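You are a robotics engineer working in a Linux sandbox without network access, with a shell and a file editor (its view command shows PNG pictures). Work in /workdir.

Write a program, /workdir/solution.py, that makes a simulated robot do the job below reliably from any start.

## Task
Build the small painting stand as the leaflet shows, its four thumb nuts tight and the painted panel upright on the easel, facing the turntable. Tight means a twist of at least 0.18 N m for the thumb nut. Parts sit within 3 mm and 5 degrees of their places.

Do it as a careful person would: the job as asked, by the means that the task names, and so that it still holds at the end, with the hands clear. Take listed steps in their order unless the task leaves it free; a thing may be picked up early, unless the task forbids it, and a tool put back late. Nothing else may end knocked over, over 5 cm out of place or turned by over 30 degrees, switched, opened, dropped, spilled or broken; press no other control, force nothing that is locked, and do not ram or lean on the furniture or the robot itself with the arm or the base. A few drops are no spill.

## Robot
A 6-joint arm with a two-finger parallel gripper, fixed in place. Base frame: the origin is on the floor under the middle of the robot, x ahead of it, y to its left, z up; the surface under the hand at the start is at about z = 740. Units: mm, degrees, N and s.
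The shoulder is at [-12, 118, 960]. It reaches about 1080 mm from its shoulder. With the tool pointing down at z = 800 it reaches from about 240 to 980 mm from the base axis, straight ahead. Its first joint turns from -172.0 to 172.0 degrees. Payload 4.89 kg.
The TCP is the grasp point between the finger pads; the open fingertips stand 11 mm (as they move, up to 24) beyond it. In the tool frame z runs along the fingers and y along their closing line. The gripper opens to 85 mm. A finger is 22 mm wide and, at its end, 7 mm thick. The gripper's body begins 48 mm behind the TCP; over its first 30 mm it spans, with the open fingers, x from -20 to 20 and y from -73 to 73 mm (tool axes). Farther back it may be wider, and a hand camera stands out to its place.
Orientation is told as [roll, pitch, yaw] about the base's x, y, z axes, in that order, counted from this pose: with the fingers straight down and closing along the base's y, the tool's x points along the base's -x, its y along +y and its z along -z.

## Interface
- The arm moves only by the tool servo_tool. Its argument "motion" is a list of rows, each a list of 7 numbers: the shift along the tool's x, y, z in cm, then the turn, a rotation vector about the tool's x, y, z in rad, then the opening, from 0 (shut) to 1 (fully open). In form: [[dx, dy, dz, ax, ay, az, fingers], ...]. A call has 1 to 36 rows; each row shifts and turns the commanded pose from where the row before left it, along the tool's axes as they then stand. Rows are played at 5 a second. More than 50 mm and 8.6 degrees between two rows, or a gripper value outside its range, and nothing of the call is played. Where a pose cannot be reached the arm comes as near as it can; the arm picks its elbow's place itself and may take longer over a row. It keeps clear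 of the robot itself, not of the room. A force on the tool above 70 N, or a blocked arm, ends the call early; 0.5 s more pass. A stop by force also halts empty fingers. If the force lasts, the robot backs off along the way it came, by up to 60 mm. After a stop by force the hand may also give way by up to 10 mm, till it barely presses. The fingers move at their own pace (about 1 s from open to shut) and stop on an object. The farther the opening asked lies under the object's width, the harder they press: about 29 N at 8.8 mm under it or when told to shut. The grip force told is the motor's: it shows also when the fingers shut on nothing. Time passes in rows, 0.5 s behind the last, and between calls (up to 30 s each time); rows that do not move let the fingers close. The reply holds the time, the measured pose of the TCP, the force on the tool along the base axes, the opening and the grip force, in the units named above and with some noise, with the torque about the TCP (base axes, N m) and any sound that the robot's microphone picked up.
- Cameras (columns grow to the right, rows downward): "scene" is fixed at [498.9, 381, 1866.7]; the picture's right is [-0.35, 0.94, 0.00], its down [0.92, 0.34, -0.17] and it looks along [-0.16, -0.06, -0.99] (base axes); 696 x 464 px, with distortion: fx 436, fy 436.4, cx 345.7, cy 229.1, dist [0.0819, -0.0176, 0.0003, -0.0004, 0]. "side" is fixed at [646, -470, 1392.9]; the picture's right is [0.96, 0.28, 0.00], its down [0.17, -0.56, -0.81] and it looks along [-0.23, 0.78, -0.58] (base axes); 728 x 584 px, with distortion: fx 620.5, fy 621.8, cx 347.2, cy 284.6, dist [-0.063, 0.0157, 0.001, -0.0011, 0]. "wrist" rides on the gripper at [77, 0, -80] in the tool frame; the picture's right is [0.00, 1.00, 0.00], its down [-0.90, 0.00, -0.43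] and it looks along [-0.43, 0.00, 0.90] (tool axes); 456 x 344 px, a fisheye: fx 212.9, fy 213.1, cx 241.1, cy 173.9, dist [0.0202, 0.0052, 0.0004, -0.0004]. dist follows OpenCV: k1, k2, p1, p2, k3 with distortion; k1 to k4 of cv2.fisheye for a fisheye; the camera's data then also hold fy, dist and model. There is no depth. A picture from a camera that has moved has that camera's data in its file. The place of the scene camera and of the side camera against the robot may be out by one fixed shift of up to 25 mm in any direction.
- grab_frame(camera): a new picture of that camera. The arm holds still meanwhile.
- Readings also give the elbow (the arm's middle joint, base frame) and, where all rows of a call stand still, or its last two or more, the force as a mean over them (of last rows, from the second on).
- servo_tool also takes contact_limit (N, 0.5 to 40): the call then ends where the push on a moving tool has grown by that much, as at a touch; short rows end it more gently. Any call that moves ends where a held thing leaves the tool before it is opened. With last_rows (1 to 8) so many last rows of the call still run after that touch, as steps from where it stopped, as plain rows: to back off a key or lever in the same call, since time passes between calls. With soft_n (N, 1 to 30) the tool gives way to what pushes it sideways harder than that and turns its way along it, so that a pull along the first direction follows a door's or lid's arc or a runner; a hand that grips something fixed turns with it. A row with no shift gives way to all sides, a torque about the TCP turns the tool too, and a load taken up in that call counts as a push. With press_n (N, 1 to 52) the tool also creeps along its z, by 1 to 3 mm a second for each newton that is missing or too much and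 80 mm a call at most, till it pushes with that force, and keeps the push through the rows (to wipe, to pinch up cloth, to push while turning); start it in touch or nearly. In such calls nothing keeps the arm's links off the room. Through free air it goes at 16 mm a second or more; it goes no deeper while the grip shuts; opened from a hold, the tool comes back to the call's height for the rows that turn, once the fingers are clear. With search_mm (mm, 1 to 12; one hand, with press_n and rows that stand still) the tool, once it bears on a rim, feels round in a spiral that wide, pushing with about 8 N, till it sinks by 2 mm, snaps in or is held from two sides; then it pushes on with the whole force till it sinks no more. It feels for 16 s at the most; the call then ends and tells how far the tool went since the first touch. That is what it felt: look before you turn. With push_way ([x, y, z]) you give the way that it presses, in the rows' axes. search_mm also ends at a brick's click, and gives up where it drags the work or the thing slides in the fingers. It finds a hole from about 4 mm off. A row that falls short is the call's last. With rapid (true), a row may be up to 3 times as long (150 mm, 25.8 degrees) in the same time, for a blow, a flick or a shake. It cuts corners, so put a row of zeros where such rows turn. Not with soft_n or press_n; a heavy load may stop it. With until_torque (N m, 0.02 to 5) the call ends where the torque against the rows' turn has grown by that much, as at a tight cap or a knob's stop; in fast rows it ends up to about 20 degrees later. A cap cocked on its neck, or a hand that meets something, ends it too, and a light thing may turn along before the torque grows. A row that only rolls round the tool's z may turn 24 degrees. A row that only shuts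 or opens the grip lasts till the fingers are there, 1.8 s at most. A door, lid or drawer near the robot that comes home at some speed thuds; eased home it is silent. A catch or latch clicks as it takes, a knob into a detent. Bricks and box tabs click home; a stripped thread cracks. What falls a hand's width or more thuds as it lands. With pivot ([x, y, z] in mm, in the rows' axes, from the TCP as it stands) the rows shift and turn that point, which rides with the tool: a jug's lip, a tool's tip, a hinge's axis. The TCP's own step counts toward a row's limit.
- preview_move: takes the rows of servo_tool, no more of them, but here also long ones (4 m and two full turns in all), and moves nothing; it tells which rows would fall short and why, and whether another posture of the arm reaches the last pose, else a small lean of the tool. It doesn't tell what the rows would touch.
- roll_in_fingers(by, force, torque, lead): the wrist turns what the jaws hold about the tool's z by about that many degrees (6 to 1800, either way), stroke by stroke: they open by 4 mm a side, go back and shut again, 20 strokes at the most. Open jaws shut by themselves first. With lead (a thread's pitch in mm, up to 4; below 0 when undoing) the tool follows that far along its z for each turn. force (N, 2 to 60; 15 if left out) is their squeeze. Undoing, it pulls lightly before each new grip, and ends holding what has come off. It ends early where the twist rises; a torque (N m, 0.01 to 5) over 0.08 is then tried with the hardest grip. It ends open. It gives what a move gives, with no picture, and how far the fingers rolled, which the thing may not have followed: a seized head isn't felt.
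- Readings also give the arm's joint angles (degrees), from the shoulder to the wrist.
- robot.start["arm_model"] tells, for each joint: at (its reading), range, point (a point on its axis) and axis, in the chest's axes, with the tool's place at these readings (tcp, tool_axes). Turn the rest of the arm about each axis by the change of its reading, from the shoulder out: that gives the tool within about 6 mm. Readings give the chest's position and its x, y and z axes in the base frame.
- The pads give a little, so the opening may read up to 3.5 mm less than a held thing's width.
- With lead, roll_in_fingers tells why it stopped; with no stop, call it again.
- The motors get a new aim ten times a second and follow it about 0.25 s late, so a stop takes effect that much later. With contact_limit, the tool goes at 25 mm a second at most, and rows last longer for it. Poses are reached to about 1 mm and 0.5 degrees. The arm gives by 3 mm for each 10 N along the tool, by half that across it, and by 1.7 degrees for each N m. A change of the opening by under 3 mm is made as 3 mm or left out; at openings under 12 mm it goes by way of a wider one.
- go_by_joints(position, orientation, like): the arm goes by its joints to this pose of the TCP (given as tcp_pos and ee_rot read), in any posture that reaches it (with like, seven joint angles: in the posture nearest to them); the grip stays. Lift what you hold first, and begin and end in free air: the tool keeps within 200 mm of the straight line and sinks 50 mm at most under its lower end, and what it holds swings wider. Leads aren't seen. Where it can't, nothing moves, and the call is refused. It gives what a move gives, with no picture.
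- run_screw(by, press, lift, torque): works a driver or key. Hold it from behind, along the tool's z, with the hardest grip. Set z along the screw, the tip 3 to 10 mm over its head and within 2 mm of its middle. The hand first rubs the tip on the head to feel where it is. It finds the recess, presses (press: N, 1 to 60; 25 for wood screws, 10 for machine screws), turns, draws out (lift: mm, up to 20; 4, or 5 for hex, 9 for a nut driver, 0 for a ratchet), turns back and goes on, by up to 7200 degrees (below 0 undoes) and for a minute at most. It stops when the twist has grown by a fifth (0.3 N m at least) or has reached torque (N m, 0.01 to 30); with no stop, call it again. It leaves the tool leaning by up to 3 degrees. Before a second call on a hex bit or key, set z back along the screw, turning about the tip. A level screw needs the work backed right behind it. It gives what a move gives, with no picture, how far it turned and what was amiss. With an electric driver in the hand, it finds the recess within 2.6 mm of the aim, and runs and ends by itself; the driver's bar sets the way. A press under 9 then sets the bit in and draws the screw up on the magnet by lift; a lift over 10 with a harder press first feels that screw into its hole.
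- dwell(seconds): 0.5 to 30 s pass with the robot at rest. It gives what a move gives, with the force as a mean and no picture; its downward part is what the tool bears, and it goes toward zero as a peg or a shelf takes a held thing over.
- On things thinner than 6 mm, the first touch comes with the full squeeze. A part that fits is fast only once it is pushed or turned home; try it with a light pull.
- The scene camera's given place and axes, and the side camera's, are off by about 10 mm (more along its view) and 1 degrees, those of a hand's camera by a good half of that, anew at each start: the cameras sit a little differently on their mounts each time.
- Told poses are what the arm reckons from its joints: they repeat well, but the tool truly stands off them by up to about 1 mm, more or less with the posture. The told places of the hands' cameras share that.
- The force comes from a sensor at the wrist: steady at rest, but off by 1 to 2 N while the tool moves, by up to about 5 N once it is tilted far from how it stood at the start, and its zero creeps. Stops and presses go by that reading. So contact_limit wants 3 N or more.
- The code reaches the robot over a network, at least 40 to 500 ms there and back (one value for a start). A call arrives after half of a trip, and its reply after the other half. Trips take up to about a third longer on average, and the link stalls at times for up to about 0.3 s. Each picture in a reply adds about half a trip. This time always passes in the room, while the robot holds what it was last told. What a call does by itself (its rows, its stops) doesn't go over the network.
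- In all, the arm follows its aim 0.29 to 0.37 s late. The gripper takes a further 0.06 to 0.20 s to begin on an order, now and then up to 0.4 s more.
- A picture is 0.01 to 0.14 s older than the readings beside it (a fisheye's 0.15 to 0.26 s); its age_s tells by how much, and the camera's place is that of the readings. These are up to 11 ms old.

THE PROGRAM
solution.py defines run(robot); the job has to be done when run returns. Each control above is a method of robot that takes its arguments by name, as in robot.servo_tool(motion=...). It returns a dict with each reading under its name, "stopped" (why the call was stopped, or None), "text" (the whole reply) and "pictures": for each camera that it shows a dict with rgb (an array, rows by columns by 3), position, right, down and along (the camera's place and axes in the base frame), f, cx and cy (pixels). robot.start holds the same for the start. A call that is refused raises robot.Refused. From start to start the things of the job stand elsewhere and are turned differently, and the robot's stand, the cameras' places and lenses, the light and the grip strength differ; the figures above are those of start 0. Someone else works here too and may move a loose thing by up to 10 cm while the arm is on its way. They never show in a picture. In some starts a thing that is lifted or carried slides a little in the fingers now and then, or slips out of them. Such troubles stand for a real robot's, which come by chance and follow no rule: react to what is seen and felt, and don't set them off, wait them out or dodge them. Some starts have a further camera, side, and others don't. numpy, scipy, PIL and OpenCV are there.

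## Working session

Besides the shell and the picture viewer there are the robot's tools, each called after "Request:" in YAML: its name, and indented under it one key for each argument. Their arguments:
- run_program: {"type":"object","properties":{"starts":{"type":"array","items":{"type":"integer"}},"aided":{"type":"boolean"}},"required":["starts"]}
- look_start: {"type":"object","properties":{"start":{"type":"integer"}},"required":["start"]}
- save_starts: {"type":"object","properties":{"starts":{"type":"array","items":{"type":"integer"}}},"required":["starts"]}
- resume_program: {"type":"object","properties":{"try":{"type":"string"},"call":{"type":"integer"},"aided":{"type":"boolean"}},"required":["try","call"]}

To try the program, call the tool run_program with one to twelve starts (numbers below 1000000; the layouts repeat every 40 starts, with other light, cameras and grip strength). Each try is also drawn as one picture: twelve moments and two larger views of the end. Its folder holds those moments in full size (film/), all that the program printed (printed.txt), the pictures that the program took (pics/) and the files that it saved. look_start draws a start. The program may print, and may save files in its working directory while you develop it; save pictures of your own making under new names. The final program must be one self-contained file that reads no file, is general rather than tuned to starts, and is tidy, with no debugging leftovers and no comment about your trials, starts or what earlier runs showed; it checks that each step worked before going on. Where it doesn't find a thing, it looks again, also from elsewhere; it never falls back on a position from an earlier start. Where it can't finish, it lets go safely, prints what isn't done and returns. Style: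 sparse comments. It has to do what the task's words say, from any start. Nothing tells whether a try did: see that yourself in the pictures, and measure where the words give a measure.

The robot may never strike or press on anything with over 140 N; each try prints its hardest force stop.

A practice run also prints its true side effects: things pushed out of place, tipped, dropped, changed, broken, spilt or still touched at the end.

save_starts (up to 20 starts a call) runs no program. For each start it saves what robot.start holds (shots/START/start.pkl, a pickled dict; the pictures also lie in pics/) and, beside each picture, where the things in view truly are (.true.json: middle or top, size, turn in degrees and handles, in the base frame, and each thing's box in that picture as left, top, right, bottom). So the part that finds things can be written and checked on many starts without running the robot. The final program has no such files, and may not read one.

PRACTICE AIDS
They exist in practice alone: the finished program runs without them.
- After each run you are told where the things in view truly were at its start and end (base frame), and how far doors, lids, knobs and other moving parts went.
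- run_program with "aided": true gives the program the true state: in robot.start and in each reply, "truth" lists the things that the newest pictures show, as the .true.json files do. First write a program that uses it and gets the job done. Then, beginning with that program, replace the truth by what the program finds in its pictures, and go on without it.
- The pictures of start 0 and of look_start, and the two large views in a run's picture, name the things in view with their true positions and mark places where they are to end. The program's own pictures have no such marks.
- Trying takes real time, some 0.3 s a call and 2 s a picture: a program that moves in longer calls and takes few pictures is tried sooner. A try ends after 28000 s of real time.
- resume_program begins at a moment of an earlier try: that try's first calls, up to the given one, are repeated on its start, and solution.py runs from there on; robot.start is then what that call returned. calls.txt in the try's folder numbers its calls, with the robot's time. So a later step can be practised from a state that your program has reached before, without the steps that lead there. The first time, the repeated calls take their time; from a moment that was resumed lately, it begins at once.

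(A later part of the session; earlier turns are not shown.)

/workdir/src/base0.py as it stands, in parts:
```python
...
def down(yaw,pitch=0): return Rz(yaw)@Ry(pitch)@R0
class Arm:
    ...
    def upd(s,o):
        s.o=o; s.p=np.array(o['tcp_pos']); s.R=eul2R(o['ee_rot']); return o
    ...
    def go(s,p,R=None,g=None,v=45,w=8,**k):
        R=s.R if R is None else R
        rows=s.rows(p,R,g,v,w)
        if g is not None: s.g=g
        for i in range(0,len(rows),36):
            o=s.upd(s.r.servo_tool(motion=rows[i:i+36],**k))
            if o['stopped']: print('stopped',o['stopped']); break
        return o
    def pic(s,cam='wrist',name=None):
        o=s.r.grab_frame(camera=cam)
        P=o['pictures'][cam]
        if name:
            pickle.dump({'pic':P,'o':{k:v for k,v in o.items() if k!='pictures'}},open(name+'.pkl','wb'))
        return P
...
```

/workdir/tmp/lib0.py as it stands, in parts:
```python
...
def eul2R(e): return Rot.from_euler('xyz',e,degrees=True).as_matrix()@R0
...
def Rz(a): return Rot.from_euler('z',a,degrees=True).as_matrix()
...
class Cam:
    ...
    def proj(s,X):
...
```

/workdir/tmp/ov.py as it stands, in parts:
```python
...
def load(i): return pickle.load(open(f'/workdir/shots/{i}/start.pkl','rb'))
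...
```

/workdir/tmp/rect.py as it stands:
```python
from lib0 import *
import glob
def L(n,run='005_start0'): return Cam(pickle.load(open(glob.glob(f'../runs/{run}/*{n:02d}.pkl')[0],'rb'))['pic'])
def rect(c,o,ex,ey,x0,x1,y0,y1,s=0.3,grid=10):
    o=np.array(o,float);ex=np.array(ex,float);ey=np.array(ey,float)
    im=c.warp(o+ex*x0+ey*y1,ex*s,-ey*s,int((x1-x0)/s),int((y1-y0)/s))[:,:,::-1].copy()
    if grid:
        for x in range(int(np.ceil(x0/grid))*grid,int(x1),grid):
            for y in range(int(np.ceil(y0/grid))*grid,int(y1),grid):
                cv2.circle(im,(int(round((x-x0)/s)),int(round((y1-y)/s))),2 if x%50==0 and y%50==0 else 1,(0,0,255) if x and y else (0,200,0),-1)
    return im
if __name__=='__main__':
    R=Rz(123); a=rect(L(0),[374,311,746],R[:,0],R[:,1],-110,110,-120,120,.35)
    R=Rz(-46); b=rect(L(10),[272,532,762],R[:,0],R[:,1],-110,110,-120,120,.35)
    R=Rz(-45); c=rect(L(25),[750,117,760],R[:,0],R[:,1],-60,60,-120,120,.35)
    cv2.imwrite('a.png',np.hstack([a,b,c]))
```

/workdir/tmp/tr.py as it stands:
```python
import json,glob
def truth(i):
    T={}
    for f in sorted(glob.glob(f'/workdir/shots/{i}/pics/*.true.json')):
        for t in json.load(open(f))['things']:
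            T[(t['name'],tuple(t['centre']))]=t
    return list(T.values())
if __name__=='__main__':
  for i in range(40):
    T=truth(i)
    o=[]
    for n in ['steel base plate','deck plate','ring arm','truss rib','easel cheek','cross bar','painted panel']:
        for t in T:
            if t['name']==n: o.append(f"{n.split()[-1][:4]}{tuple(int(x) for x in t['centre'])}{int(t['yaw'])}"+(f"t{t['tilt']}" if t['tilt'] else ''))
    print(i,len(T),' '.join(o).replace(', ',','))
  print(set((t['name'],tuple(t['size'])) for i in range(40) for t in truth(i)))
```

View /workdir/tmp/a.png

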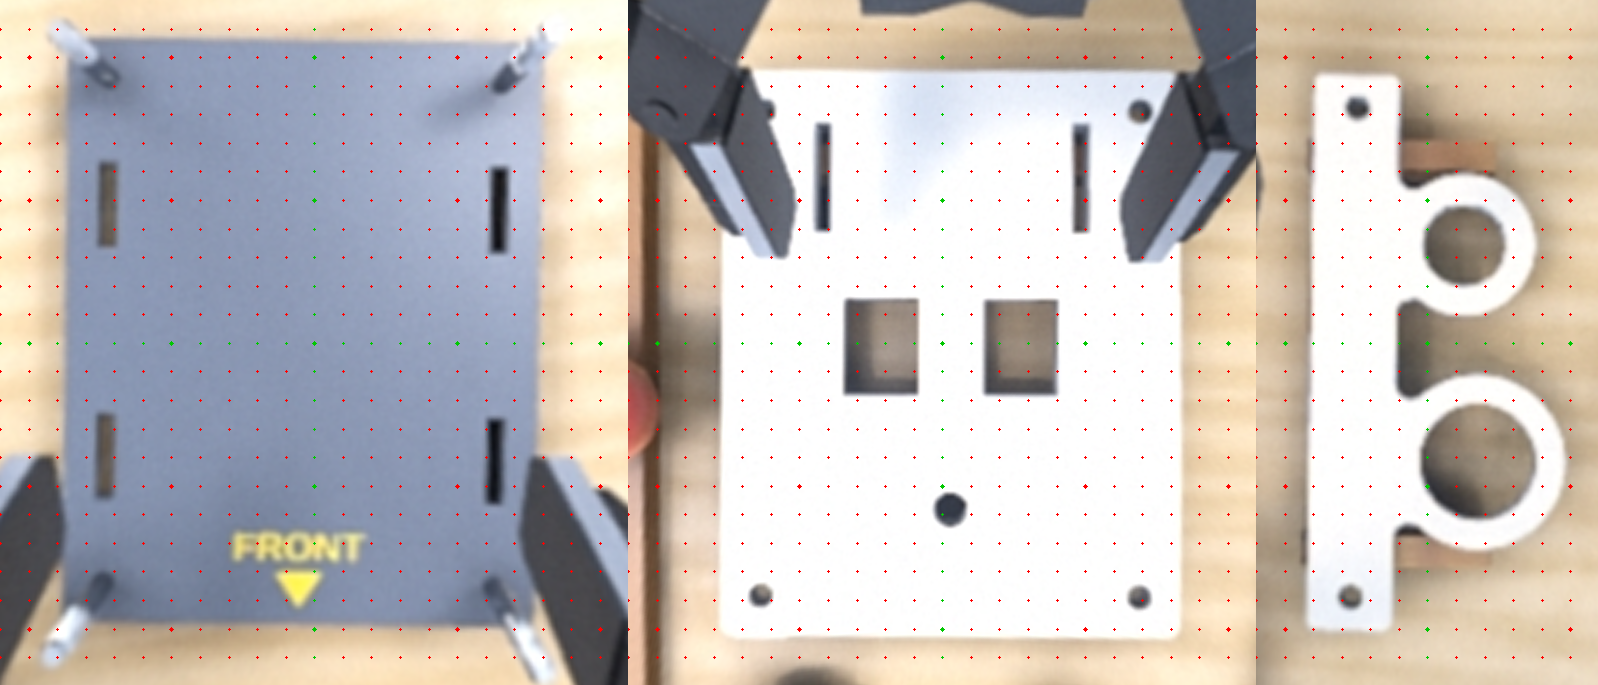

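```bash
cd /workdir
cd tmp; cat > geo.py <<'E'
from lib0 import *
from rect import L,rect
from scipy.optimize import least_squares
def line(a,b,z,step=3,m=2.5,tag=0):
    a=np.array(a,float);b=np.array(b,float);l=np.linalg.norm(b-a);t=(b-a)/l
    n=max(1,int(step)); s=np.linspace(m,l-m,n)
    P=np.c_[a+s[:,None]*t,np.full(n,z)]; return P,np.tile([*t,0],(n,1))
def box(cx,cy,hx,hy,z,nx,ny,hole=False,m=2.5):
    c=[(cx-hx,cy-hy),(cx+hx,cy-hy),(cx+hx,cy+hy),(cx-hx,cy+hy)]
    o=[line(c[i],c[(i+1)%4],z,(nx,ny)[i%2],m) for i in range(4)]
    P=np.vstack([a for a,b in o]);T=np.vstack([b for a,b in o])
    return P,(-T if hole else T)
def circ(cx,cy,r,z,n,hole=False,a0=0,a1=360):
    a=np.radians(np.linspace(a0,a1,n,endpoint=False))
    P=np.c_[cx+r*np.cos(a),cy+r*np.sin(a),np.full(n,z)];T=np.c_[-np.sin(a),np.cos(a),0*a]
    return P,(-T if hole else T)
def cat(l): return np.vstack([a for a,b in l]),np.vstack([b for a,b in l])
def corr(c,k):
    d=Cam.__new__(Cam); d.__dict__=dict(c.__dict__)
    d.c=c.c+k[:3]@c.M; d.M=Rot.from_rotvec(np.radians(k[3:6])).as_matrix()@c.M
    if len(k)>6: d.f=c.f*(1+k[6]/100); d.pp=c.pp+k[7:9]
    return d
GM=np.zeros((344,456),np.uint8)
cv2.fillPoly(GM,[np.array([(30,344),(75,245),(120,238),(140,203),(172,203),(175,240),(158,280),(175,300),(300,292),(320,285),(298,235),(300,203),(335,203),(355,240),(405,250),(440,344)])],1)
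yy,xx=np.mgrid[:344,:456]; GM[np.hypot(xx-241,yy-174)>232]=1
GAM=1.0
def measure(c,P,T,K,pol):
    u=c.proj(P); t=c.proj(P+T*.1)-u; t/=np.linalg.norm(t,axis=1,keepdims=True)
    n=np.c_[-t[:,1],t[:,0]]
    s=np.arange(-K-1.5,K+1.51,.25)
    g=(c.img.astype(np.float32)/255)**GAM*255
    pr=0
    for o in (-.7,0,.7):
        q=(u[:,None]+s[None,:,None]*n[:,None]+o*t[:,None]).astype(np.float32)
        pr=pr+cv2.remap(g,q[...,0],q[...,1],cv2.INTER_CUBIC)/3
    d=pr[:,4:]-pr[:,:-4]; s=s[2:-2]
    m=np.linalg.norm(d,axis=2) if pol is None else np.maximum(d@np.array(pol,np.float32),0)
    w=m*np.exp(-.5*(s/(K*1.2))**2)
    pk=np.zeros_like(m,bool); pk[:,1:-1]=(m[:,1:-1]>=m[:,2:])&(m[:,1:-1]>m[:,:-2]); pk[:,:3]=0; pk[:,-3:]=0
    i=np.argmax(w*pk,1); r=np.arange(len(i)); ok=pk[r,i]; i=np.clip(i,2,len(s)-3)
    a,b,cc=m[r,i-2],m[r,i],m[r,i+2]
    off=s[i]+np.clip(.5*(a-cc)/(a-2*b+cc-1e-6),-1,1)*.5
    ui=np.round(u).astype(int); ins=(ui[:,0]>3)&(ui[:,0]<452)&(ui[:,1]>3)&(ui[:,1]<340)
    ok&=ins&(b>12)&(GM[np.clip(ui[:,1],0,343),np.clip(ui[:,0],0,455)]==0)
    return u+off[:,None]*n,n,ok
def place(PT,p):
    R=Rz(p[3]); return PT[0]@R.T+p[:3],PT[1]@R.T
def deck(g):
    l=[box(0,0,g['dx'],g['dy'],0,30,36,m=8),circ(0,g['ty'],g['tr'],0,14,True)]
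    for s in (-1,1):
        l+=[box(s*g['wx'],g['wy'],g['whx'],g['why'],0,6,8,True),box(s*g['sx'],g['sy'],g['shx'],g['shy'],0,1,8,True,m=3)]
        for t in (-1,1): l.append(circ(s*g['hx'],t*g['hy'],g['hr'],0,10,True))
    return cat(l)
def base(g):
    l=[]
    for s in (-1,1):
        for t in (-1,1): l.append(box(s*g['bx'],t*g['by'],g['bhx'],g['bhy'],0,1,8,True,m=3))
    return cat(l)
def ring(g):
    l=[line((g['r0'],100),(g['r0'],-100),0,30,8),line((g['r1'],-100),(g['r1'],-75),0,5,3),line((g['r1'],70),(g['r1'],100),0,5,3),line((g['r1'],-13),(g['r1'],12),0,5,3)]
    l+=[line((-15,-g['rl']),(15,-g['rl']),0,5,6),line((15,g['rl']),(-15,g['rl']),0,5,6)]
    for t in (-1,1): l.append(circ(0,t*g['hy'],g['rhr'],0,10,True))
    l+=[circ(g['cx'],g['cy'],g['ci'],0,30,True),circ(g['cx'],g['cy'],g['co'],0,24,False,-120,120),circ(g['ex'],g['ey'],g['ei'],0,30,True),circ(g['ex'],g['ey'],g['eo'],0,24,False,-120,120)]
    return cat(l)
G=dict(dx=85,dy=105,ty=-60,tr=6,wx=26,wy=0,whx=14,why=18,sx=48,sy=62,shx=3.3,shy=20,hx=70,hy=90,hr=4.8,bx=70,by=45,bhx=3.3,bhy=15.5,
  r0=-16,r1=16,rl=102,rhr=4.8,cx=45,cy=-41,ci=22,co=32,ex=40,ey=39,ei=16,eo=26)
if __name__=='__main__':
    import sys
    GAM=float(sys.argv[1])
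    V=[(n,0) for n in (8,9,10,11,12,13,14,16,17,18,21,22)]+[(n,1) for n in (0,1,2,3,6,7)]+[(n,2) for n in (24,25,26)]
    C={n:L(n) for n,_ in V}
    F=[deck,base,ring]; pol=[(-1,-1,-1),(-1,-1,-1),(-1,-1,-1)]
    keys=list(G)
    x=np.r_[[3,-4,9,0,0,0,0,0,0],[272,532,762,-46],[374,311,746,123],[750-31*.707,117+31*.707,760,-45],[G[k] for k in keys],0,0]
    # first guess of the camera from the deck's centre hole
    pts={8:(170,859-688),9:(632-456,859-688),10:(1149-912,792-688),11:(1606-1368,800-688),12:(303,1204-1032),13:(753-456,1204-1032),14:(1149-912,1164-1032),16:(95,204),18:(1086-912,58)}
    H=np.array([272,532,762])+Rz(-46)@[0,-60,0]
    r=least_squares(lambda k:np.r_[np.concatenate([corr(C[n],k).proj(H)-u for n,u in pts.items()]),k[3:]],np.zeros(6)); print(r.x,np.abs(r.fun).max())
    x[:6]=r.x; x0=x.copy()
    for it,K in enumerate((5,4,3,2,2,2)):
        M=[]
        g=dict(zip(keys,x[21:]))
        for n,o in V:
            c=corr(C[n],x[:9]); P,T=place(F[o](g),x[9+4*o:13+4*o])
            m,nn,ok=measure(c,P,T,K,pol[o])
            M.append((m,nn,ok))
        def res(x,full=False):
            g=dict(zip(keys,x[21:])); PT=[place(F[o](g),x[9+4*o:13+4*o])[0] for o in range(3)]
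            R=[(((corr(C[n],x[:9]).proj(PT[o])-m)*nn).sum(1)+x[-2+(o==1)])[ok] for (n,o),(m,nn,ok) in zip(V,M)]
            if full: return R
            return np.r_[np.concatenate(R),(x[21:-2]-x0[21:-2])*(3 if it<1 else .02),x[6:9]*(30 if it<3 or len(sys.argv)>2 else .01),x[-2:]*(10 if it<2 else .01)]
        x=least_squares(res,x,loss='soft_l1',f_scale=.2,max_nfev=12).x
        R=res(x,True); print(K,np.round([np.median(np.abs(r)) for r in R],2))
    np.set_printoptions(suppress=True)
    print(x[:9].round(2),x[9:21].round(2),x[-2:].round(2)); print({k:round(float(v),2) for k,v in zip(keys,x[21:])})
    np.save('k0.npy',x[:6])
E
time python3 geo.py 1; python3 geo.py 2.2 fix | tail -3;  python3 geo.py 1 fix | tail -3
```

```text
[ -0.3637832    2.67227746 -12.50081464  -0.0933294   -1.33978951
   0.57920925] 1.3671450581297222
5 [0.18 0.18 0.2  0.21 0.18 0.16 0.19 0.16 0.24 0.17 0.18 0.13 0.28 0.22
 0.15 0.21 0.17 0.41 0.16 0.16 0.2 ]
4 [0.2  0.17 0.17 0.21 0.16 0.17 0.19 0.13 0.18 0.16 0.17 0.13 0.25 0.22
 0.11 0.16 0.23 0.25 0.15 0.17 0.19]
3 [0.2  0.17 0.17 0.21 0.15 0.17 0.18 0.12 0.17 0.16 0.16 0.12 0.25 0.22
 0.11 0.14 0.24 0.22 0.15 0.16 0.18]
2 [0.18 0.19 0.17 0.2  0.17 0.17 0.17 0.11 0.18 0.14 0.18 0.1  0.26 0.22
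 0.12 0.13 0.23 0.23 0.14 0.17 0.14]
2 [0.19 0.19 0.17 0.2  0.16 0.17 0.17 0.11 0.18 0.14 0.18 0.11 0.27 0.23
 0.11 0.13 0.24 0.23 0.14 0.17 0.15]
2 [0.19 0.19 0.17 0.2  0.16 0.17 0.17 0.11 0.19 0.14 0.18 0.11 0.27 0.21
 0.11 0.12 0.22 0.23 0.14 0.17 0.14]
[ 3.79  0.87 -9.95  0.63  0.14  0.43 -0.17 -1.21  0.31] [270.58 532.19 762.24 -45.82 373.42 310.72 750.87 122.67 727.52 139.27
 760.37 -45.34] [0.18 0.32]
{'dx': 85.03, 'dy': 105.04, 'ty': -57.98, 'tr': 6.2, 'wx': 26.03, 'wy': 1.91, 'whx': 13.88, 'why': 17.78, 'sx': 48.01, 'sy': 65.01, 'shx': 3.06, 'shy': 20.31, 'hx': 70.01, 'hy': 90.02, 'hr': 4.41, 'bx': 70.04, 'by': 45.07, 'bhx': 3.33, 'bhy': 15.57, 'r0': -15.96, 'r1': 15.22, 'rl': 102.15, 'rhr': 4.36, 'cx': 46.12, 'cy': -40.02, 'ci': 21.38, 'co': 31.95, 'ex': 40.08, 'ey': 39.86, 'ei': 15.23, 'eo': 26.03}
[  3.94   0.81 -10.28   0.56  -0.16   0.42  -0.01  -0.     0.  ] [270.56 532.2  762.23 -45.8  373.38 310.69 750.93 122.67 727.51 139.23
 760.34 -45.34] [ 0.01 -0.13]
{'dx': 85.01, 'dy': 105.1, 'ty': -58.01, 'tr': 6.41, 'wx': 26.01, 'wy': 1.88, 'whx': 13.99, 'why': 17.93, 'sx': 48.01, 'sy': 64.97, 'shx': 3.25, 'shy': 20.5, 'hx': 70.0, 'hy': 90.03, 'hr': 4.58, 'bx': 70.01, 'by': 45.07, 'bhx': 3.26, 'bhy': 15.5, 'r0': -15.99, 'r1': 15.11, 'rl': 102.2, 'rhr': 4.53, 'cx': 46.03, 'cy': -40.03, 'ci': 21.48, 'co': 32.0, 'ex': 40.04, 'ey': 39.89, 'ei': 15.39, 'eo': 26.05}
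[  3.98   0.8  -10.22   0.56  -0.14   0.42  -0.03  -0.     0.  ] [270.58 532.21 762.22 -45.81 373.43 310.71 750.86 122.66 727.54 139.23
 760.34 -45.36] [0.16 0.32]
{'dx': 85.03, 'dy': 105.06, 'ty': -57.99, 'tr': 6.18, 'wx': 26.03, 'wy': 1.91, 'whx': 13.85, 'why': 17.75, 'sx': 47.99, 'sy': 64.98, 'shx': 3.03, 'shy': 20.3, 'hx': 69.99, 'hy': 90.02, 'hr': 4.38, 'bx': 70.02, 'by': 45.06, 'bhx': 3.32, 'bhy': 15.56, 'r0': -16.02, 'r1': 15.23, 'rl': 102.17, 'rhr': 4.33, 'cx': 46.08, 'cy': -40.0, 'ci': 21.35, 'co': 31.98, 'ex': 40.04, 'ey': 39.88, 'ei': 15.2, 'eo': 26.06}
real	0m17.810s
user	0m19.837s
sys	0m0.961s
```

```bash
cd /workdir/tmp; cat > r2.py <<'E'
from geo import *
k=np.array([3.94,.81,-10.28,.56,-.16,.42])
C=lambda n:corr(L(n),k)
R=Rz(-36); Z=np.array([0,0,1.])
a=rect(C(30),np.array([600,108,758])+R[:,0]*3,R[:,1],Z,-50,50,-10,130,.17)
b=rect(C(29),np.array([499,173,758])-R[:,0]*3,R[:,1],Z,-80,80,-10,40,.17)
R=Rz(-28)
c=rect(C(23),np.array([579,497,740])-R[:,1]*3,R[:,0],Z,-80,80,-10,30,.17)
R=Rz(-36)
d=rect(C(29),np.array([532,150,758])-R[:,0]*3,R[:,1],Z,-80,80,-10,40,.17)
r=np.vstack([b,c,d]); 
cv2.imwrite('a.png',np.hstack([a[:823],r[:823]]))
a=rect(C(27),np.array([584,210,758]),R[:,0],R[:,1],-120,120,-160,160,.4)
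b=rect(C(31),np.array([584,210,758]),R[:,0],R[:,1],-120,120,-160,160,.4)
R=Rz(122.67)
c=rect(C(0),np.array([373.4,310.7,751]),R[:,0],R[:,1],-100,100,-160,160,.4)
cv2.imwrite('b.png',np.hstack([a,b,c]))
E
python3 r2.py
```

```text
(no output)
```

View /workdir/tmp/a.png

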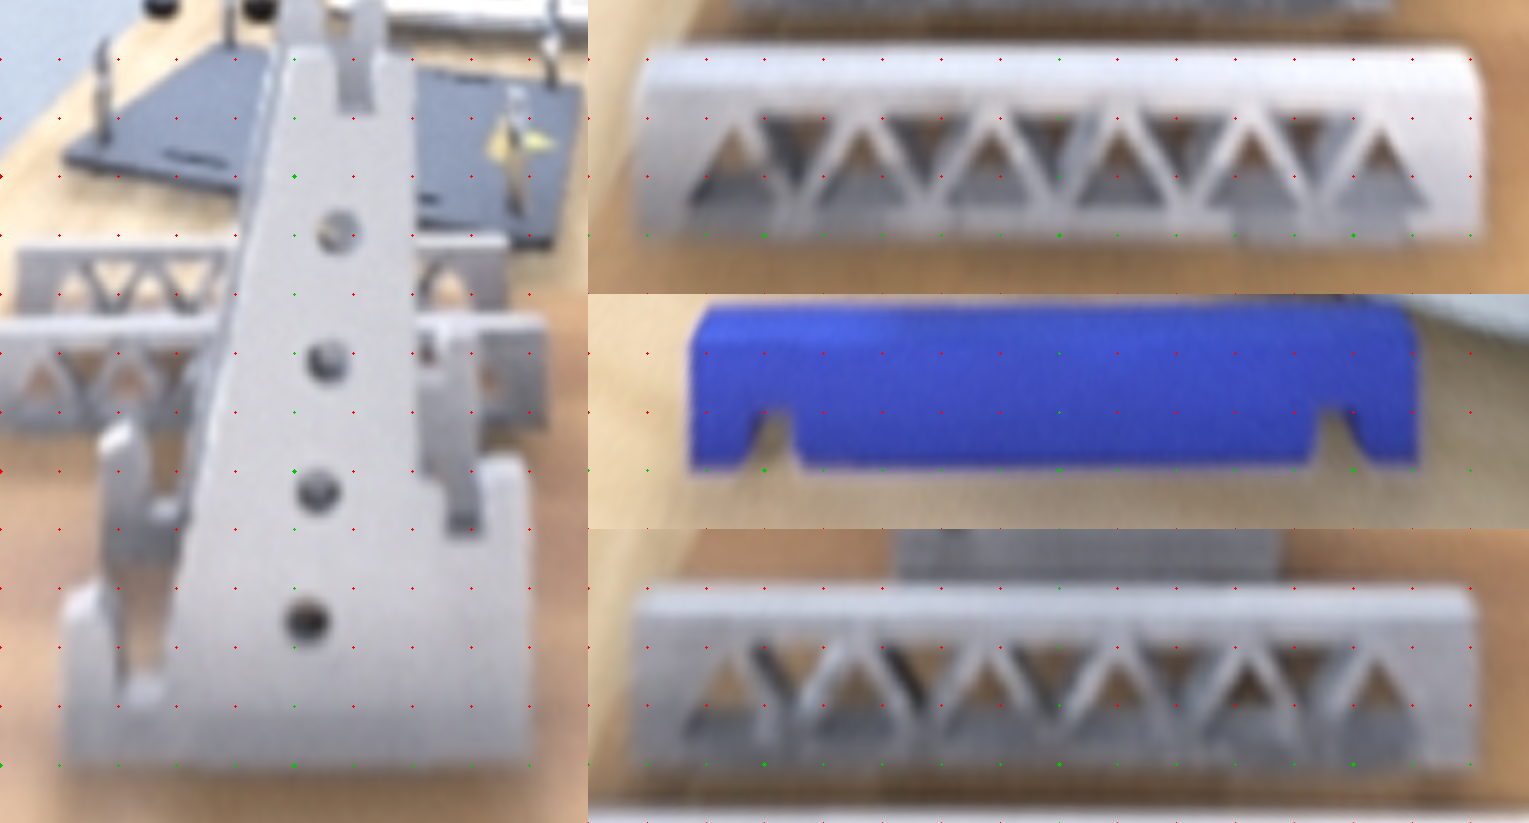

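View /workdir/tmp/b.png

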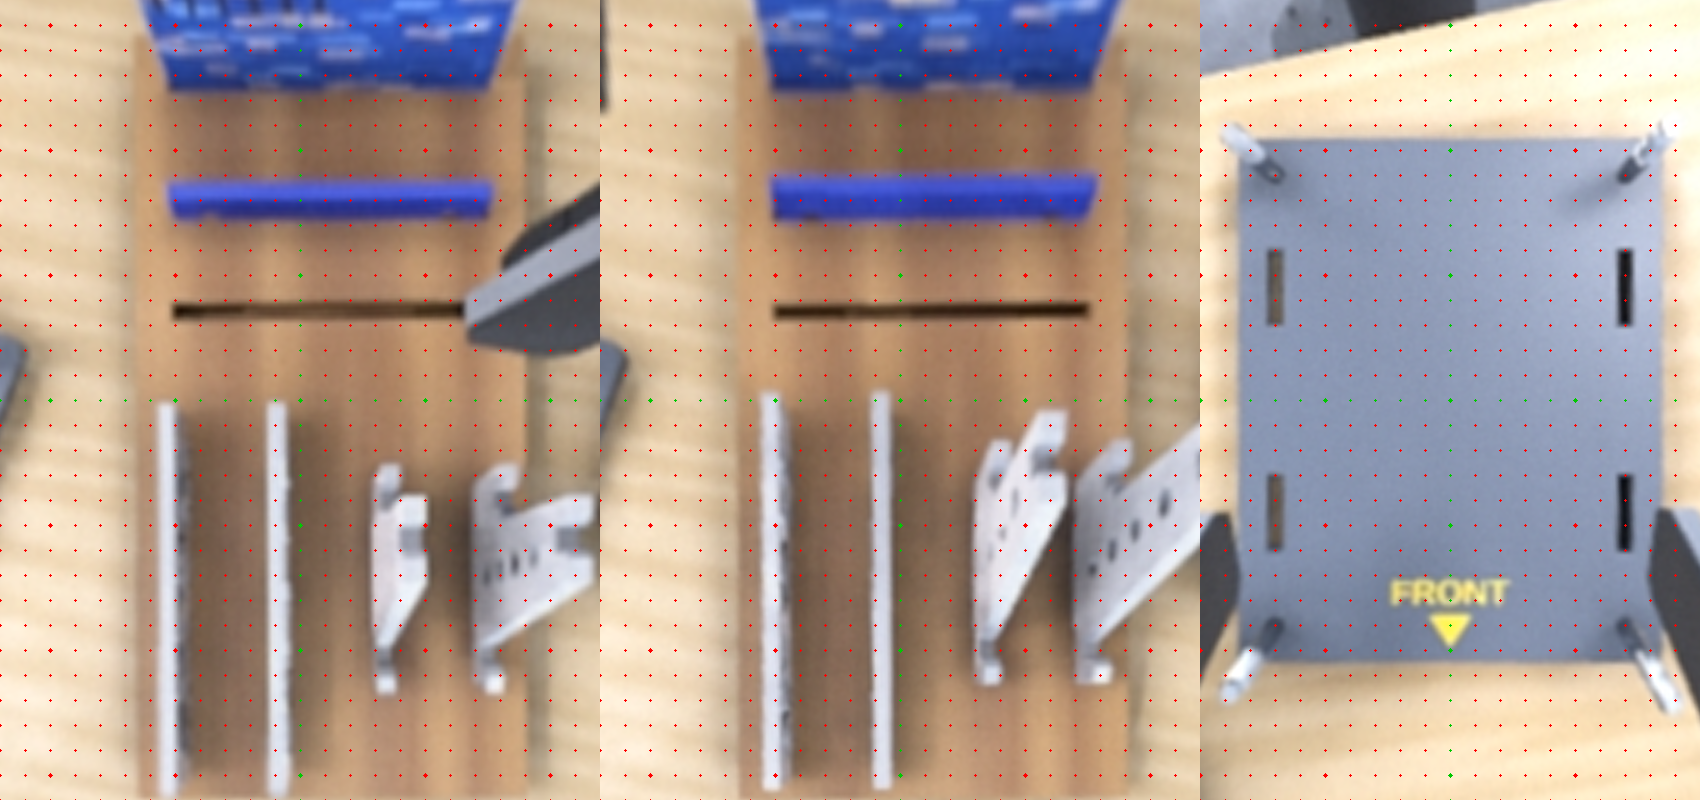

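```bash
cd /workdir; python3 - <<'E'
import sys; sys.path.insert(0,'tmp')
from tr import truth
for i in range(40):
    o=[]
    for t in truth(i):
        if t['name'] in('thumb nut','small turntable','rinse cup','palette dish') and (t['tilt'] or t['foot_top_z'][0] not in (740,752)):
            o.append((t['name'],t['centre'],t['tilt'],t['foot_top_z']))
    if o: print(i,o)
E
cat src/base0.py > solution.py; cat >> solution.py <<'E'
def run(robot):
    a=Arm(robot)
    def pr(tag,o): print(tag,o['time'],o['tcp_pos'],o['ee_rot'],o['wrist_force'],o['wrist_torque'],o['gripper_width'],o['finger_force'],o['stopped'])
    pr('go',a.go([560,-150,1120],down(16+0)))
    for i in range(3): pr('dw',a.upd(robot.dwell(seconds=0.5)))
    pr('zero',a.upd(robot.servo_tool(motion=[[0,0,0,0,0,0,1]])))
    for i in range(3): pr('+.3',a.upd(robot.servo_tool(motion=[[0.03,0,0,0,0,0,1]])))
    pr('dw',a.upd(robot.dwell(seconds=0.5)))
    for g in (1,.3,0):
        pr('g',a.upd(robot.servo_tool(motion=[[0,0,0,0,0,0,g]]))); a.g=g
        a.pic('side',f'gA{g}'); a.pic('wrist',f'gw{g}')
    pr('go',a.go([560,-150,1120],down(16+90)))
    for i in range(2): pr('dw',a.upd(robot.dwell(seconds=0.5)))
    for g in (0,.3,1):
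        pr('g',a.upd(robot.servo_tool(motion=[[0,0,0,0,0,0,g]]))); a.g=g
        a.pic('side',f'gB{g}')
    a.go([500,400,1050],down(45))
    for g in (1,.64,.3,0):
        a.go([480,440,790],down(45),g=g); pr('dw',a.upd(robot.dwell(seconds=0.5)))
        o=a.go([480,440,745],v=3,contact_limit=4); pr('touch',o)
        pr('dw',a.upd(robot.dwell(seconds=0.5)))
        pr('zero',a.upd(robot.servo_tool(motion=[[0,0,0,0,0,0,g]]*3)))
        for i in range(3): pr('+1',a.upd(robot.servo_tool(motion=[[0,0,0.1,0,0,0,g],[0,0,0,0,0,0,g],[0,0,0,0,0,0,g]])))
        pr('up',a.upd(robot.servo_tool(motion=[[0,0,-3,0,0,0,g]])))
    print(o['text'])
    a.go([480,440,1000])
E
```

```text
1 [('thumb nut', [78.0, 817.0, 753.0], 92, [734.0, 772.0])]
3 [('palette dish', [269.0, 871.0, 757.0], 32, [730.0, 783.0])]
4 [('small turntable', [91.0, 756.0, 754.0], 0, [744.0, 764.0])]
5 [('small turntable', [170.0, 691.0, 754.0], 0, [744.0, 764.0])]
6 [('thumb nut', [84.0, 885.0, 752.0], 47, [733.0, 771.0])]
7 [('small turntable', [528.0, 404.0, 754.0], 0, [744.0, 764.0])]
8 [('small turntable', [18.0, 651.0, 754.0], 0, [744.0, 764.0]), ('palette dish', [81.0, 795.0, 752.0], 12, [735.0, 769.0])]
13 [('palette dish', [-59.0, 545.0, 752.0], 12, [735.0, 769.0])]
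14 [('small turntable', [54.0, 686.0, 754.0], 0, [744.0, 764.0])]
15 [('small turntable', [457.0, 461.0, 754.0], 0, [744.0, 764.0]), ('thumb nut', [286.0, 479.0, 753.0], 90, [734.0, 771.0])]
16 [('palette dish', [293.0, 791.0, 752.0], 12, [735.0, 769.0])]
17 [('small turntable', [523.0, 397.0, 754.0], 0, [744.0, 764.0])]
19 [('small turntable', [163.0, 821.0, 754.0], 0, [744.0, 764.0])]
20 [('small turntable', [179.0, 674.0, 754.0], 0, [744.0, 764.0])]
21 [('small turntable', [141.0, 707.0, 754.0], 0, [744.0, 764.0])]
22 [('rinse cup', [952.0, 426.0, 764.0], 80, [731.0, 797.0])]
24 [('small turntable', [160.0, 651.0, 754.0], 0, [744.0, 764.0])]
25 [('small turntable', [160.0, 580.0, 754.0], 0, [744.0, 764.0]), ('thumb nut', [30.0, 462.0, 753.0], 90, [734.0, 771.0])]
27 [('small turntable', [85.0, 749.0, 754.0], 0, [744.0, 764.0])]
29 [('small turntable', [89.0, 580.0, 754.0], 0, [744.0, 764.0])]
30 [('small turntable', [75.0, 585.0, 754.0], 0, [744.0, 764.0])]
31 [('thumb nut', [224.0, 784.0, 753.0], 90, [737.0, 768.0])]
32 [('small turntable', [231.0, 721.0, 754.0], 0, [744.0, 764.0])]
33 [('small turntable', [111.0, 682.0, 754.0], 0, [744.0, 764.0]), ('rinse cup', [252.0, 879.0, 764.0], 80, [726.0, 803.0])]
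35 [('rinse cup', [337.0, 831.0, 764.0], 80, [725.0, 803.0]), ('thumb nut', [182.0, 674.0, 753.0], 90, [737.0, 768.0])]
36 [('small turntable', [89.0, 651.0, 754.0], 0, [744.0, 764.0]), ('palette dish', [260.0, 741.0, 752.0], 12, [736.0, 768.0])]
37 [('small turntable', [217.0, 781.0, 754.0], 0, [744.0, 764.0])]
38 [('small turntable', [118.0, 617.0, 754.0], 0, [744.0, 764.0])]
39 [('small turntable', [190.0, 802.0, 754.0], 0, [744.0, 764.0])]
```

Request:
run_program:
  starts: [0]

```text
start 0: the program ran to its end; ended at 102 s after 65 calls; force stops 0; side effects: none; picture: runs/006_start0/film.png
truly, at the start (base frame, mm): steel base plate middle [374.0, 311.0, 772.0], turned 123.0 degrees; truss rib middle [499.0, 173.0, 768.0], turned -36.0 degrees; truss rib middle [532.0, 150.0, 768.0], turned -36.0 degrees; deck plate middle [272.0, 532.0, 758.0], turned -46.0 degrees; ring arm middle [750.0, 117.0, 757.0], turned -45.0 degrees; easel cheek middle [568.0, 131.0, 812.0], turned -36.0 degrees; easel cheek middle [600.0, 108.0, 812.0], turned -36.0 degrees; cross bar middle [579.0, 497.0, 751.0], turned -28.0 degrees; cross bar middle [639.0, 264.0, 762.0], turned -36.0 degrees; small turntable middle [114.0, 464.0, 750.0], turned 26.0 degrees; rinse cup middle [163.0, 612.0, 778.0], turned 38.0 degrees; palette dish middle [255.0, 809.0, 749.0], turned 57.0 degrees; painted panel middle [665.0, 301.0, 834.0], turned -36.0 degrees; thumb nut middle [0.0, 492.0, 748.0], turned 96.0 degrees; thumb nut middle [148.0, 341.0, 748.0], turned -49.0 degrees; thumb nut middle [433.0, 520.0, 748.0], turned -143.0 degrees
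truly, at the end (base frame, mm): steel base plate middle [374.0, 311.0, 772.0], turned 123.0 degrees; truss rib middle [499.0, 173.0, 768.0], turned -36.0 degrees; truss rib middle [532.0, 150.0, 768.0], turned -36.0 degrees; deck plate middle [272.0, 532.0, 758.0], turned -46.0 degrees; ring arm middle [750.0, 117.0, 757.0], turned -45.0 degrees; easel cheek middle [568.0, 131.0, 812.0], turned -36.0 degrees; easel cheek middle [600.0, 108.0, 812.0], turned -36.0 degrees; cross bar middle [579.0, 497.0, 751.0], turned -28.0 degrees; cross bar middle [639.0, 264.0, 762.0], turned -36.0 degrees; small turntable middle [114.0, 464.0, 750.0], turned 26.0 degrees; rinse cup middle [163.0, 612.0, 778.0], turned 38.0 degrees; palette dish middle [255.0, 809.0, 749.0], turned 57.0 degrees; painted panel middle [665.0, 301.0, 834.0], turned -36.0 degrees; thumb nut middle [0.0, 492.0, 748.0], turned 96.0 degrees; thumb nut middle [148.0, 341.0, 748.0], turned -49.0 degrees; thumb nut middle [433.0, 520.0, 748.0], turned -143.0 degrees
ouch 75.7 [480.0, 440.1, 763.8] [0.0, -0.1, 44.7] [0.1, 0.2, 1.5] [0.01, -0.01, 0.0] 25.3 0.0 stopped in row 12: the force on the tool changed by as much as was asked; the commanded pose now lies on the row's line, as far along as the tool got
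dw 77.0 [480.0, 440.1, 763.9] [0.0, -0.1, 44.7] [0.4, -0.1, 0.7] [0.01, 0.07, 0.01] 25.3 0.0 None
zero 78.6 [480.0, 440.1, 763.9] [0.0, -0.1, 44.7] [0.0, 0.0, 1.1] [-0.01, 0.01, 0.01] 25.3 0.0 None
+1 80.2 [480.6, 440.4, 763.8] [0.0, -0.1, 44.8] [0.3, 0.6, 3.5] [-0.07, 0.02, 0.02] 25.3 0.4 None
+1 81.9 [480.6, 440.3, 763.8] [0.0, -0.1, 44.7] [-0.9, -0.3, 5.8] [-0.06, 0.02, 0.01] 25.3 0.0 None
+1 83.5 [480.6, 440.3, 763.8] [0.0, -0.1, 44.7] [-1.5, -0.7, 8.3] [-0.07, 0.04, 0.0] 25.3 0.2 None
up 84.6 [480.4, 440.3, 790.3] [0.0, -0.1, 44.7] [-0.1, 0.4, 0.1] [-0.06, -0.01, 0.0] 25.3 0.0 None
dw 87.8 [480.4, 440.4, 790.8] [0.0, -0.1, 45.2] [-0.7, -0.1, 0.3] [0.01, -0.1, -0.01] 0.0 20.9 None
stopped stopped in row 12: the force on the tool changed by as much as was asked; the commanded pose now lies on the row's line, as far along as the tool got
touch 91.0 [479.6, 440.0, 764.1] [0.0, -0.1, 45.2] [-0.1, -0.2, 1.6] [0.05, -0.05, 0.0] 0.0 21.1 stopped in row 12: the force on the tool changed by as much as was asked; the commanded pose now lies on the row's line, as far along as the tool got
dw 92.3 [479.6, 440.0, 764.1] [0.0, -0.1, 45.2] [0.0, -0.2, 1.2] [0.03, -0.01, 0.0] 0.0 21.5 None
zero 93.9 [479.6, 440.0, 764.1] [0.0, -0.1, 45.2] [-0.3, -0.1, 1.1] [0.02, -0.03, 0.01] 0.0 20.8 None
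+1 95.5 [479.6, 440.0, 764.1] [0.0, -0.1, 45.2] [-0.7, -0.4, 3.8] [0.03, -0.05, 0.01] 0.0 20.7 None
+1 97.1 [479.6, 440.0, 764.1] [0.0, -0.1, 45.2] [-0.9, -0.7, 6.4] [0.0, 0.02, 0.0] 0.0 21.2 None
+1 98.7 [479.6, 440.0, 764.0] [0.0, -0.1, 45.2] [-1.8, -1.3, 8.5] [0.01, 0.0, 0.01] 0.0 20.6 None
up 99.9 [479.8, 439.8, 790.8] [0.0, -0.1, 45.2] [0.0, 0.0, 0.7] [0.0, 0.0, -0.01] 0.0 21.2 None
time: 91.0
tcp_pos: [479.6, 440.0, 764.1]
ee_rot: [0.0, -0.1, 45.2]
wrist_force: [-0.1, -0.2, 1.6]
wrist_torque: [0.05, -0.05, 0.0]
gripper_width: 0.0
finger_force: 21.1
joint angles: [33.6, 34.9, 0.0, 105.6, 140.6, 90.0, -11.6]
elbow: [259.1, 141.0, 1307.9]
joints allow a turn about the tool's z of: [180.0, -160.0]
chest position: [0.0, 0.0, 960.1]
chest axes: [[1.0, 0.0, 0.0], [0.0, 1.0, 0.0], [0.0, 0.0, 1.0]]
stopped in row 12: the force on the tool changed by as much as was asked; the commanded pose now lies on the row's line, as far along as the tool got
```

```bash
cd /workdir; cat runs/006_start0/printed.txt
```

```text
go 3.5 [560.3, -150.2, 1120.7] [0.0, -0.1, 16.1] [-0.1, 0.1, 0.8] [-0.04, -0.01, -0.01] 85.1 0.1 None
dw 4.8 [560.3, -150.0, 1120.7] [-0.2, -0.1, 16.1] [-0.2, 0.0, 0.6] [-0.02, -0.02, -0.01] 85.1 0.1 None
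dw 6.2 [560.3, -150.0, 1120.6] [-0.2, -0.1, 16.1] [0.1, -0.2, 0.7] [0.01, 0.02, -0.01] 85.1 0.0 None
dw 7.5 [560.3, -150.0, 1120.7] [-0.2, -0.1, 16.1] [0.1, -0.2, 0.8] [0.02, 0.02, -0.01] 85.1 0.1 None
zero 8.7 [560.3, -150.0, 1120.7] [-0.2, -0.1, 16.1] [-0.1, -0.1, 0.7] [-0.01, -0.01, -0.01] 85.1 0.0 None
+.3 9.8 [560.3, -150.0, 1120.7] [-0.2, -0.1, 16.1] [0.0, -0.1, 1.1] [0.0, 0.01, 0.0] 85.1 0.2 None
+.3 11.1 [560.3, -150.0, 1120.6] [-0.2, -0.1, 16.1] [-0.3, -0.2, 0.9] [0.01, -0.04, -0.01] 85.1 0.0 None
+.3 12.2 [559.4, -150.0, 1120.5] [-0.2, -0.1, 16.1] [0.3, 0.2, 0.9] [-0.04, 0.06, -0.01] 85.1 0.0 None
dw 13.6 [559.5, -150.0, 1120.4] [-0.2, -0.1, 16.1] [0.2, 0.1, 0.8] [-0.02, 0.04, 0.0] 85.1 0.0 None
g 14.8 [559.5, -150.0, 1120.4] [-0.2, -0.1, 16.1] [0.3, 0.2, 0.7] [-0.03, 0.05, -0.01] 85.1 0.0 None
g 17.9 [559.5, -150.0, 1120.4] [-0.2, -0.1, 16.1] [0.4, 0.3, 1.1] [-0.05, 0.06, -0.01] 25.6 0.1 None
g 20.4 [559.5, -150.0, 1120.4] [-0.2, -0.1, 16.1] [0.3, 0.3, 0.9] [-0.06, 0.05, -0.01] 0.0 23.6 None
go 24.8 [559.6, -149.9, 1120.3] [-0.1, -0.1, 106.0] [0.0, -0.5, 0.5] [0.07, 0.0, 0.0] 0.0 23.2 None
dw 26.1 [559.6, -149.9, 1120.4] [-0.2, -0.1, 106.0] [0.4, -0.4, 0.6] [0.06, 0.06, -0.01] 0.0 23.1 None
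dw 27.4 [559.6, -149.9, 1120.4] [-0.2, -0.1, 106.0] [0.4, -0.6, 0.5] [0.09, 0.06, 0.0] 0.0 23.3 None
g 28.6 [559.6, -149.9, 1120.4] [-0.2, -0.1, 106.0] [0.5, -0.5, 0.6] [0.07, 0.08, 0.0] 0.0 23.9 None
g 30.7 [559.6, -149.9, 1120.4] [-0.2, -0.1, 106.0] [0.3, -0.7, 0.6] [0.09, 0.05, -0.01] 25.9 0.1 None
g 33.2 [559.6, -149.9, 1120.4] [-0.2, -0.1, 106.0] [0.3, -0.7, 0.3] [0.11, 0.05, -0.01] 85.1 0.1 None
dw 41.0 [481.3, 440.3, 789.5] [-0.1, -0.2, 45.1] [0.3, 0.1, 0.5] [-0.02, 0.04, 0.01] 85.1 0.1 None
stopped stopped in row 15: the force on the tool changed by as much as was asked; the commanded pose now lies on the row's line, as far along as the tool got
touch 44.9 [478.8, 440.5, 750.8] [0.0, -0.2, 45.1] [0.5, -0.5, 1.4] [0.05, 0.03, 0.01] 85.1 0.0 stopped in row 15: the force on the tool changed by as much as was asked; the commanded pose now lies on the row's line, as far along as the tool got
dw 46.2 [478.7, 440.6, 750.9] [-0.1, -0.2, 45.1] [0.2, -0.4, 1.3] [0.03, 0.02, 0.01] 85.1 0.1 None
zero 47.9 [478.7, 440.6, 750.9] [-0.1, -0.2, 45.1] [0.3, -0.1, 1.1] [0.0, 0.04, 0.01] 85.1 0.2 None
+1 49.5 [478.7, 440.6, 750.8] [0.0, -0.2, 45.1] [0.3, -0.1, 3.2] [0.01, 0.1, 0.01] 85.1 0.3 None
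+1 51.1 [478.7, 440.6, 750.8] [0.0, -0.2, 45.1] [-0.3, -0.5, 5.6] [0.0, 0.12, 0.02] 85.1 0.6 None
+1 52.6 [478.7, 440.6, 750.7] [0.0, -0.2, 45.1] [-0.9, -1.0, 8.0] [0.0, 0.13, 0.01] 85.6 0.0 None
up 53.8 [478.8, 440.3, 777.8] [-0.1, -0.3, 45.1] [-0.1, 0.2, 0.1] [-0.04, -0.01, -0.01] 85.1 0.0 None
dw 57.0 [480.3, 439.7, 790.4] [0.1, 0.2, 45.1] [0.6, -0.1, -0.2] [0.01, 0.07, -0.01] 54.4 0.1 None
stopped stopped in row 13: the force on the tool changed by as much as was asked; the commanded pose now lies on the row's line, as far along as the tool got
touch 60.5 [480.1, 439.7, 760.4] [0.1, 0.2, 45.1] [-0.1, 0.1, 1.4] [0.03, -0.06, 0.03] 54.4 0.1 stopped in row 13: the force on the tool changed by as much as was asked; the commanded pose now lies on the row's line, as far along as the tool got
dw 61.8 [480.2, 439.7, 760.4] [0.1, 0.2, 45.1] [-0.6, -0.4, 1.5] [0.06, -0.08, 0.02] 54.4 0.1 None
zero 63.4 [480.2, 439.7, 760.4] [0.1, 0.2, 45.1] [-0.4, -0.1, 1.4] [0.02, -0.07, 0.02] 54.4 0.0 None
+1 65.0 [480.1, 439.7, 760.3] [0.1, 0.2, 45.1] [-1.2, -0.3, 3.5] [0.02, -0.14, 0.01] 54.4 0.1 None
+1 66.5 [480.1, 439.7, 760.3] [0.1, 0.1, 45.1] [-1.5, -0.9, 5.9] [0.04, -0.12, 0.04] 54.4 0.4 None
+1 68.2 [480.2, 439.6, 760.2] [0.1, 0.1, 45.1] [-1.9, -1.8, 8.5] [0.07, -0.11, 0.01] 54.7 1.1 None
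up 69.4 [480.1, 439.5, 787.5] [0.1, 0.2, 45.1] [-0.2, 0.1, 0.2] [-0.02, -0.05, -0.01] 54.4 0.1 None
dw 72.6 [480.0, 440.4, 790.0] [0.0, -0.1, 44.7] [-0.2, -0.4, 1.0] [0.06, -0.03, -0.01] 25.3 0.0 None
stopped stopped in row 12: the force on the tool changed by as much as was asked; the commanded pose now lies on the row's line, as far along as the tool got
touch 75.7 [480.0, 440.1, 763.8] [0.0, -0.1, 44.7] [0.1, 0.2, 1.5] [0.01, -0.01, 0.0] 25.3 0.0 stopped in row 12: the force on the tool changed by as much as was asked; the commanded pose now lies on the row's line, as far along as the tool got
dw 77.0 [480.0, 440.1, 763.9] [0.0, -0.1, 44.7] [0.4, -0.1, 0.7] [0.01, 0.07, 0.01] 25.3 0.0 None
zero 78.6 [480.0, 440.1, 763.9] [0.0, -0.1, 44.7] [0.0, 0.0, 1.1] [-0.01, 0.01, 0.01] 25.3 0.0 None
+1 80.2 [480.6, 440.4, 763.8] [0.0, -0.1, 44.8] [0.3, 0.6, 3.5] [-0.07, 0.02, 0.02] 25.3 0.4 None
+1 81.9 [480.6, 440.3, 763.8] [0.0, -0.1, 44.7] [-0.9, -0.3, 5.8] [-0.06, 0.02, 0.01] 25.3 0.0 None
+1 83.5 [480.6, 440.3, 763.8] [0.0, -0.1, 44.7] [-1.5, -0.7, 8.3] [-0.07, 0.04, 0.0] 25.3 0.2 None
up 84.6 [480.4, 440.3, 790.3] [0.0, -0.1, 44.7] [-0.1, 0.4, 0.1] [-0.06, -0.01, 0.0] 25.3 0.0 None
dw 87.8 [480.4, 440.4, 790.8] [0.0, -0.1, 45.2] [-0.7, -0.1, 0.3] [0.01, -0.1, -0.01] 0.0 20.9 None
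stopped stopped in row 12: the force on the tool changed by as much as was asked; the commanded pose now lies on the row's line, as far along as the tool got
touch 91.0 [479.6, 440.0, 764.1] [0.0, -0.1, 45.2] [-0.1, -0.2, 1.6] [0.05, -0.05, 0.0] 0.0 21.1 stopped in row 12: the force on the tool changed by as much as was asked; the commanded pose now lies on the row's line, as far along as the tool got
dw 92.3 [479.6, 440.0, 764.1] [0.0, -0.1, 45.2] [0.0, -0.2, 1.2] [0.03, -0.01, 0.0] 0.0 21.5 None
zero 93.9 [479.6, 440.0, 764.1] [0.0, -0.1, 45.2] [-0.3, -0.1, 1.1] [0.02, -0.03, 0.01] 0.0 20.8 None
+1 95.5 [479.6, 440.0, 764.1] [0.0, -0.1, 45.2] [-0.7, -0.4, 3.8] [0.03, -0.05, 0.01] 0.0 20.7 None
+1 97.1 [479.6, 440.0, 764.1] [0.0, -0.1, 45.2] [-0.9, -0.7, 6.4] [0.0, 0.02, 0.0] 0.0 21.2 None
+1 98.7 [479.6, 440.0, 764.0] [0.0, -0.1, 45.2] [-1.8, -1.3, 8.5] [0.01, 0.0, 0.01] 0.0 20.6 None
up 99.9 [479.8, 439.8, 790.8] [0.0, -0.1, 45.2] [0.0, 0.0, 0.7] [0.0, 0.0, -0.01] 0.0 21.2 None
time: 91.0
tcp_pos: [479.6, 440.0, 764.1]
ee_rot: [0.0, -0.1, 45.2]
wrist_force: [-0.1, -0.2, 1.6]
wrist_torque: [0.05, -0.05, 0.0]
gripper_width: 0.0
finger_force: 21.1
joint angles: [33.6, 34.9, 0.0, 105.6, 140.6, 90.0, -11.6]
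elbow: [259.1, 141.0, 1307.9]
joints allow a turn about the tool's z of: [180.0, -160.0]
chest position: [0.0, 0.0, 960.1]
chest axes: [[1.0, 0.0, 0.0], [0.0, 1.0, 0.0], [0.0, 0.0, 1.0]]
stopped in row 12: the force on the tool changed by as much as was asked; the commanded pose now lies on the row's line, as far along as the tool got
```

```bash
cd /workdir/tmp; cat > r3.py <<'E'
from geo import *
ims=[]
for n,ax in (('gA1',1),('gA0.3',1),('gA0',1),('gB1',0),('gB0',0)):
    d=pickle.load(open(f'../runs/006_start0/{n}.pkl','rb')); c=Cam(d['pic']); o=d['o']; R=eul2R(o['ee_rot'])
    ax=1-ax
    ims.append(rect(c,o['tcp_pos'],R[:,ax],-R[:,2],-130,130,-50,260,.5))
cv2.imwrite('a.png',np.vstack([np.hstack([ims[0],ims[1],ims[2]]),np.hstack([ims[3],ims[4],cv2.resize(d['pic']['rgb'][:,:,::-1],(520,620))])]))
E
python3 r3.py
```

```text
Traceback (most recent call last):
  File "/workdir/tmp/r3.py", line 4, in <module>
    d=pickle.load(open(f'../runs/006_start0/{n}.pkl','rb')); c=Cam(d['pic']); o=d['o']; R=eul2R(o['ee_rot'])
                                                                                                ~^^^^^^^^^^
KeyError: 'ee_rot'
```

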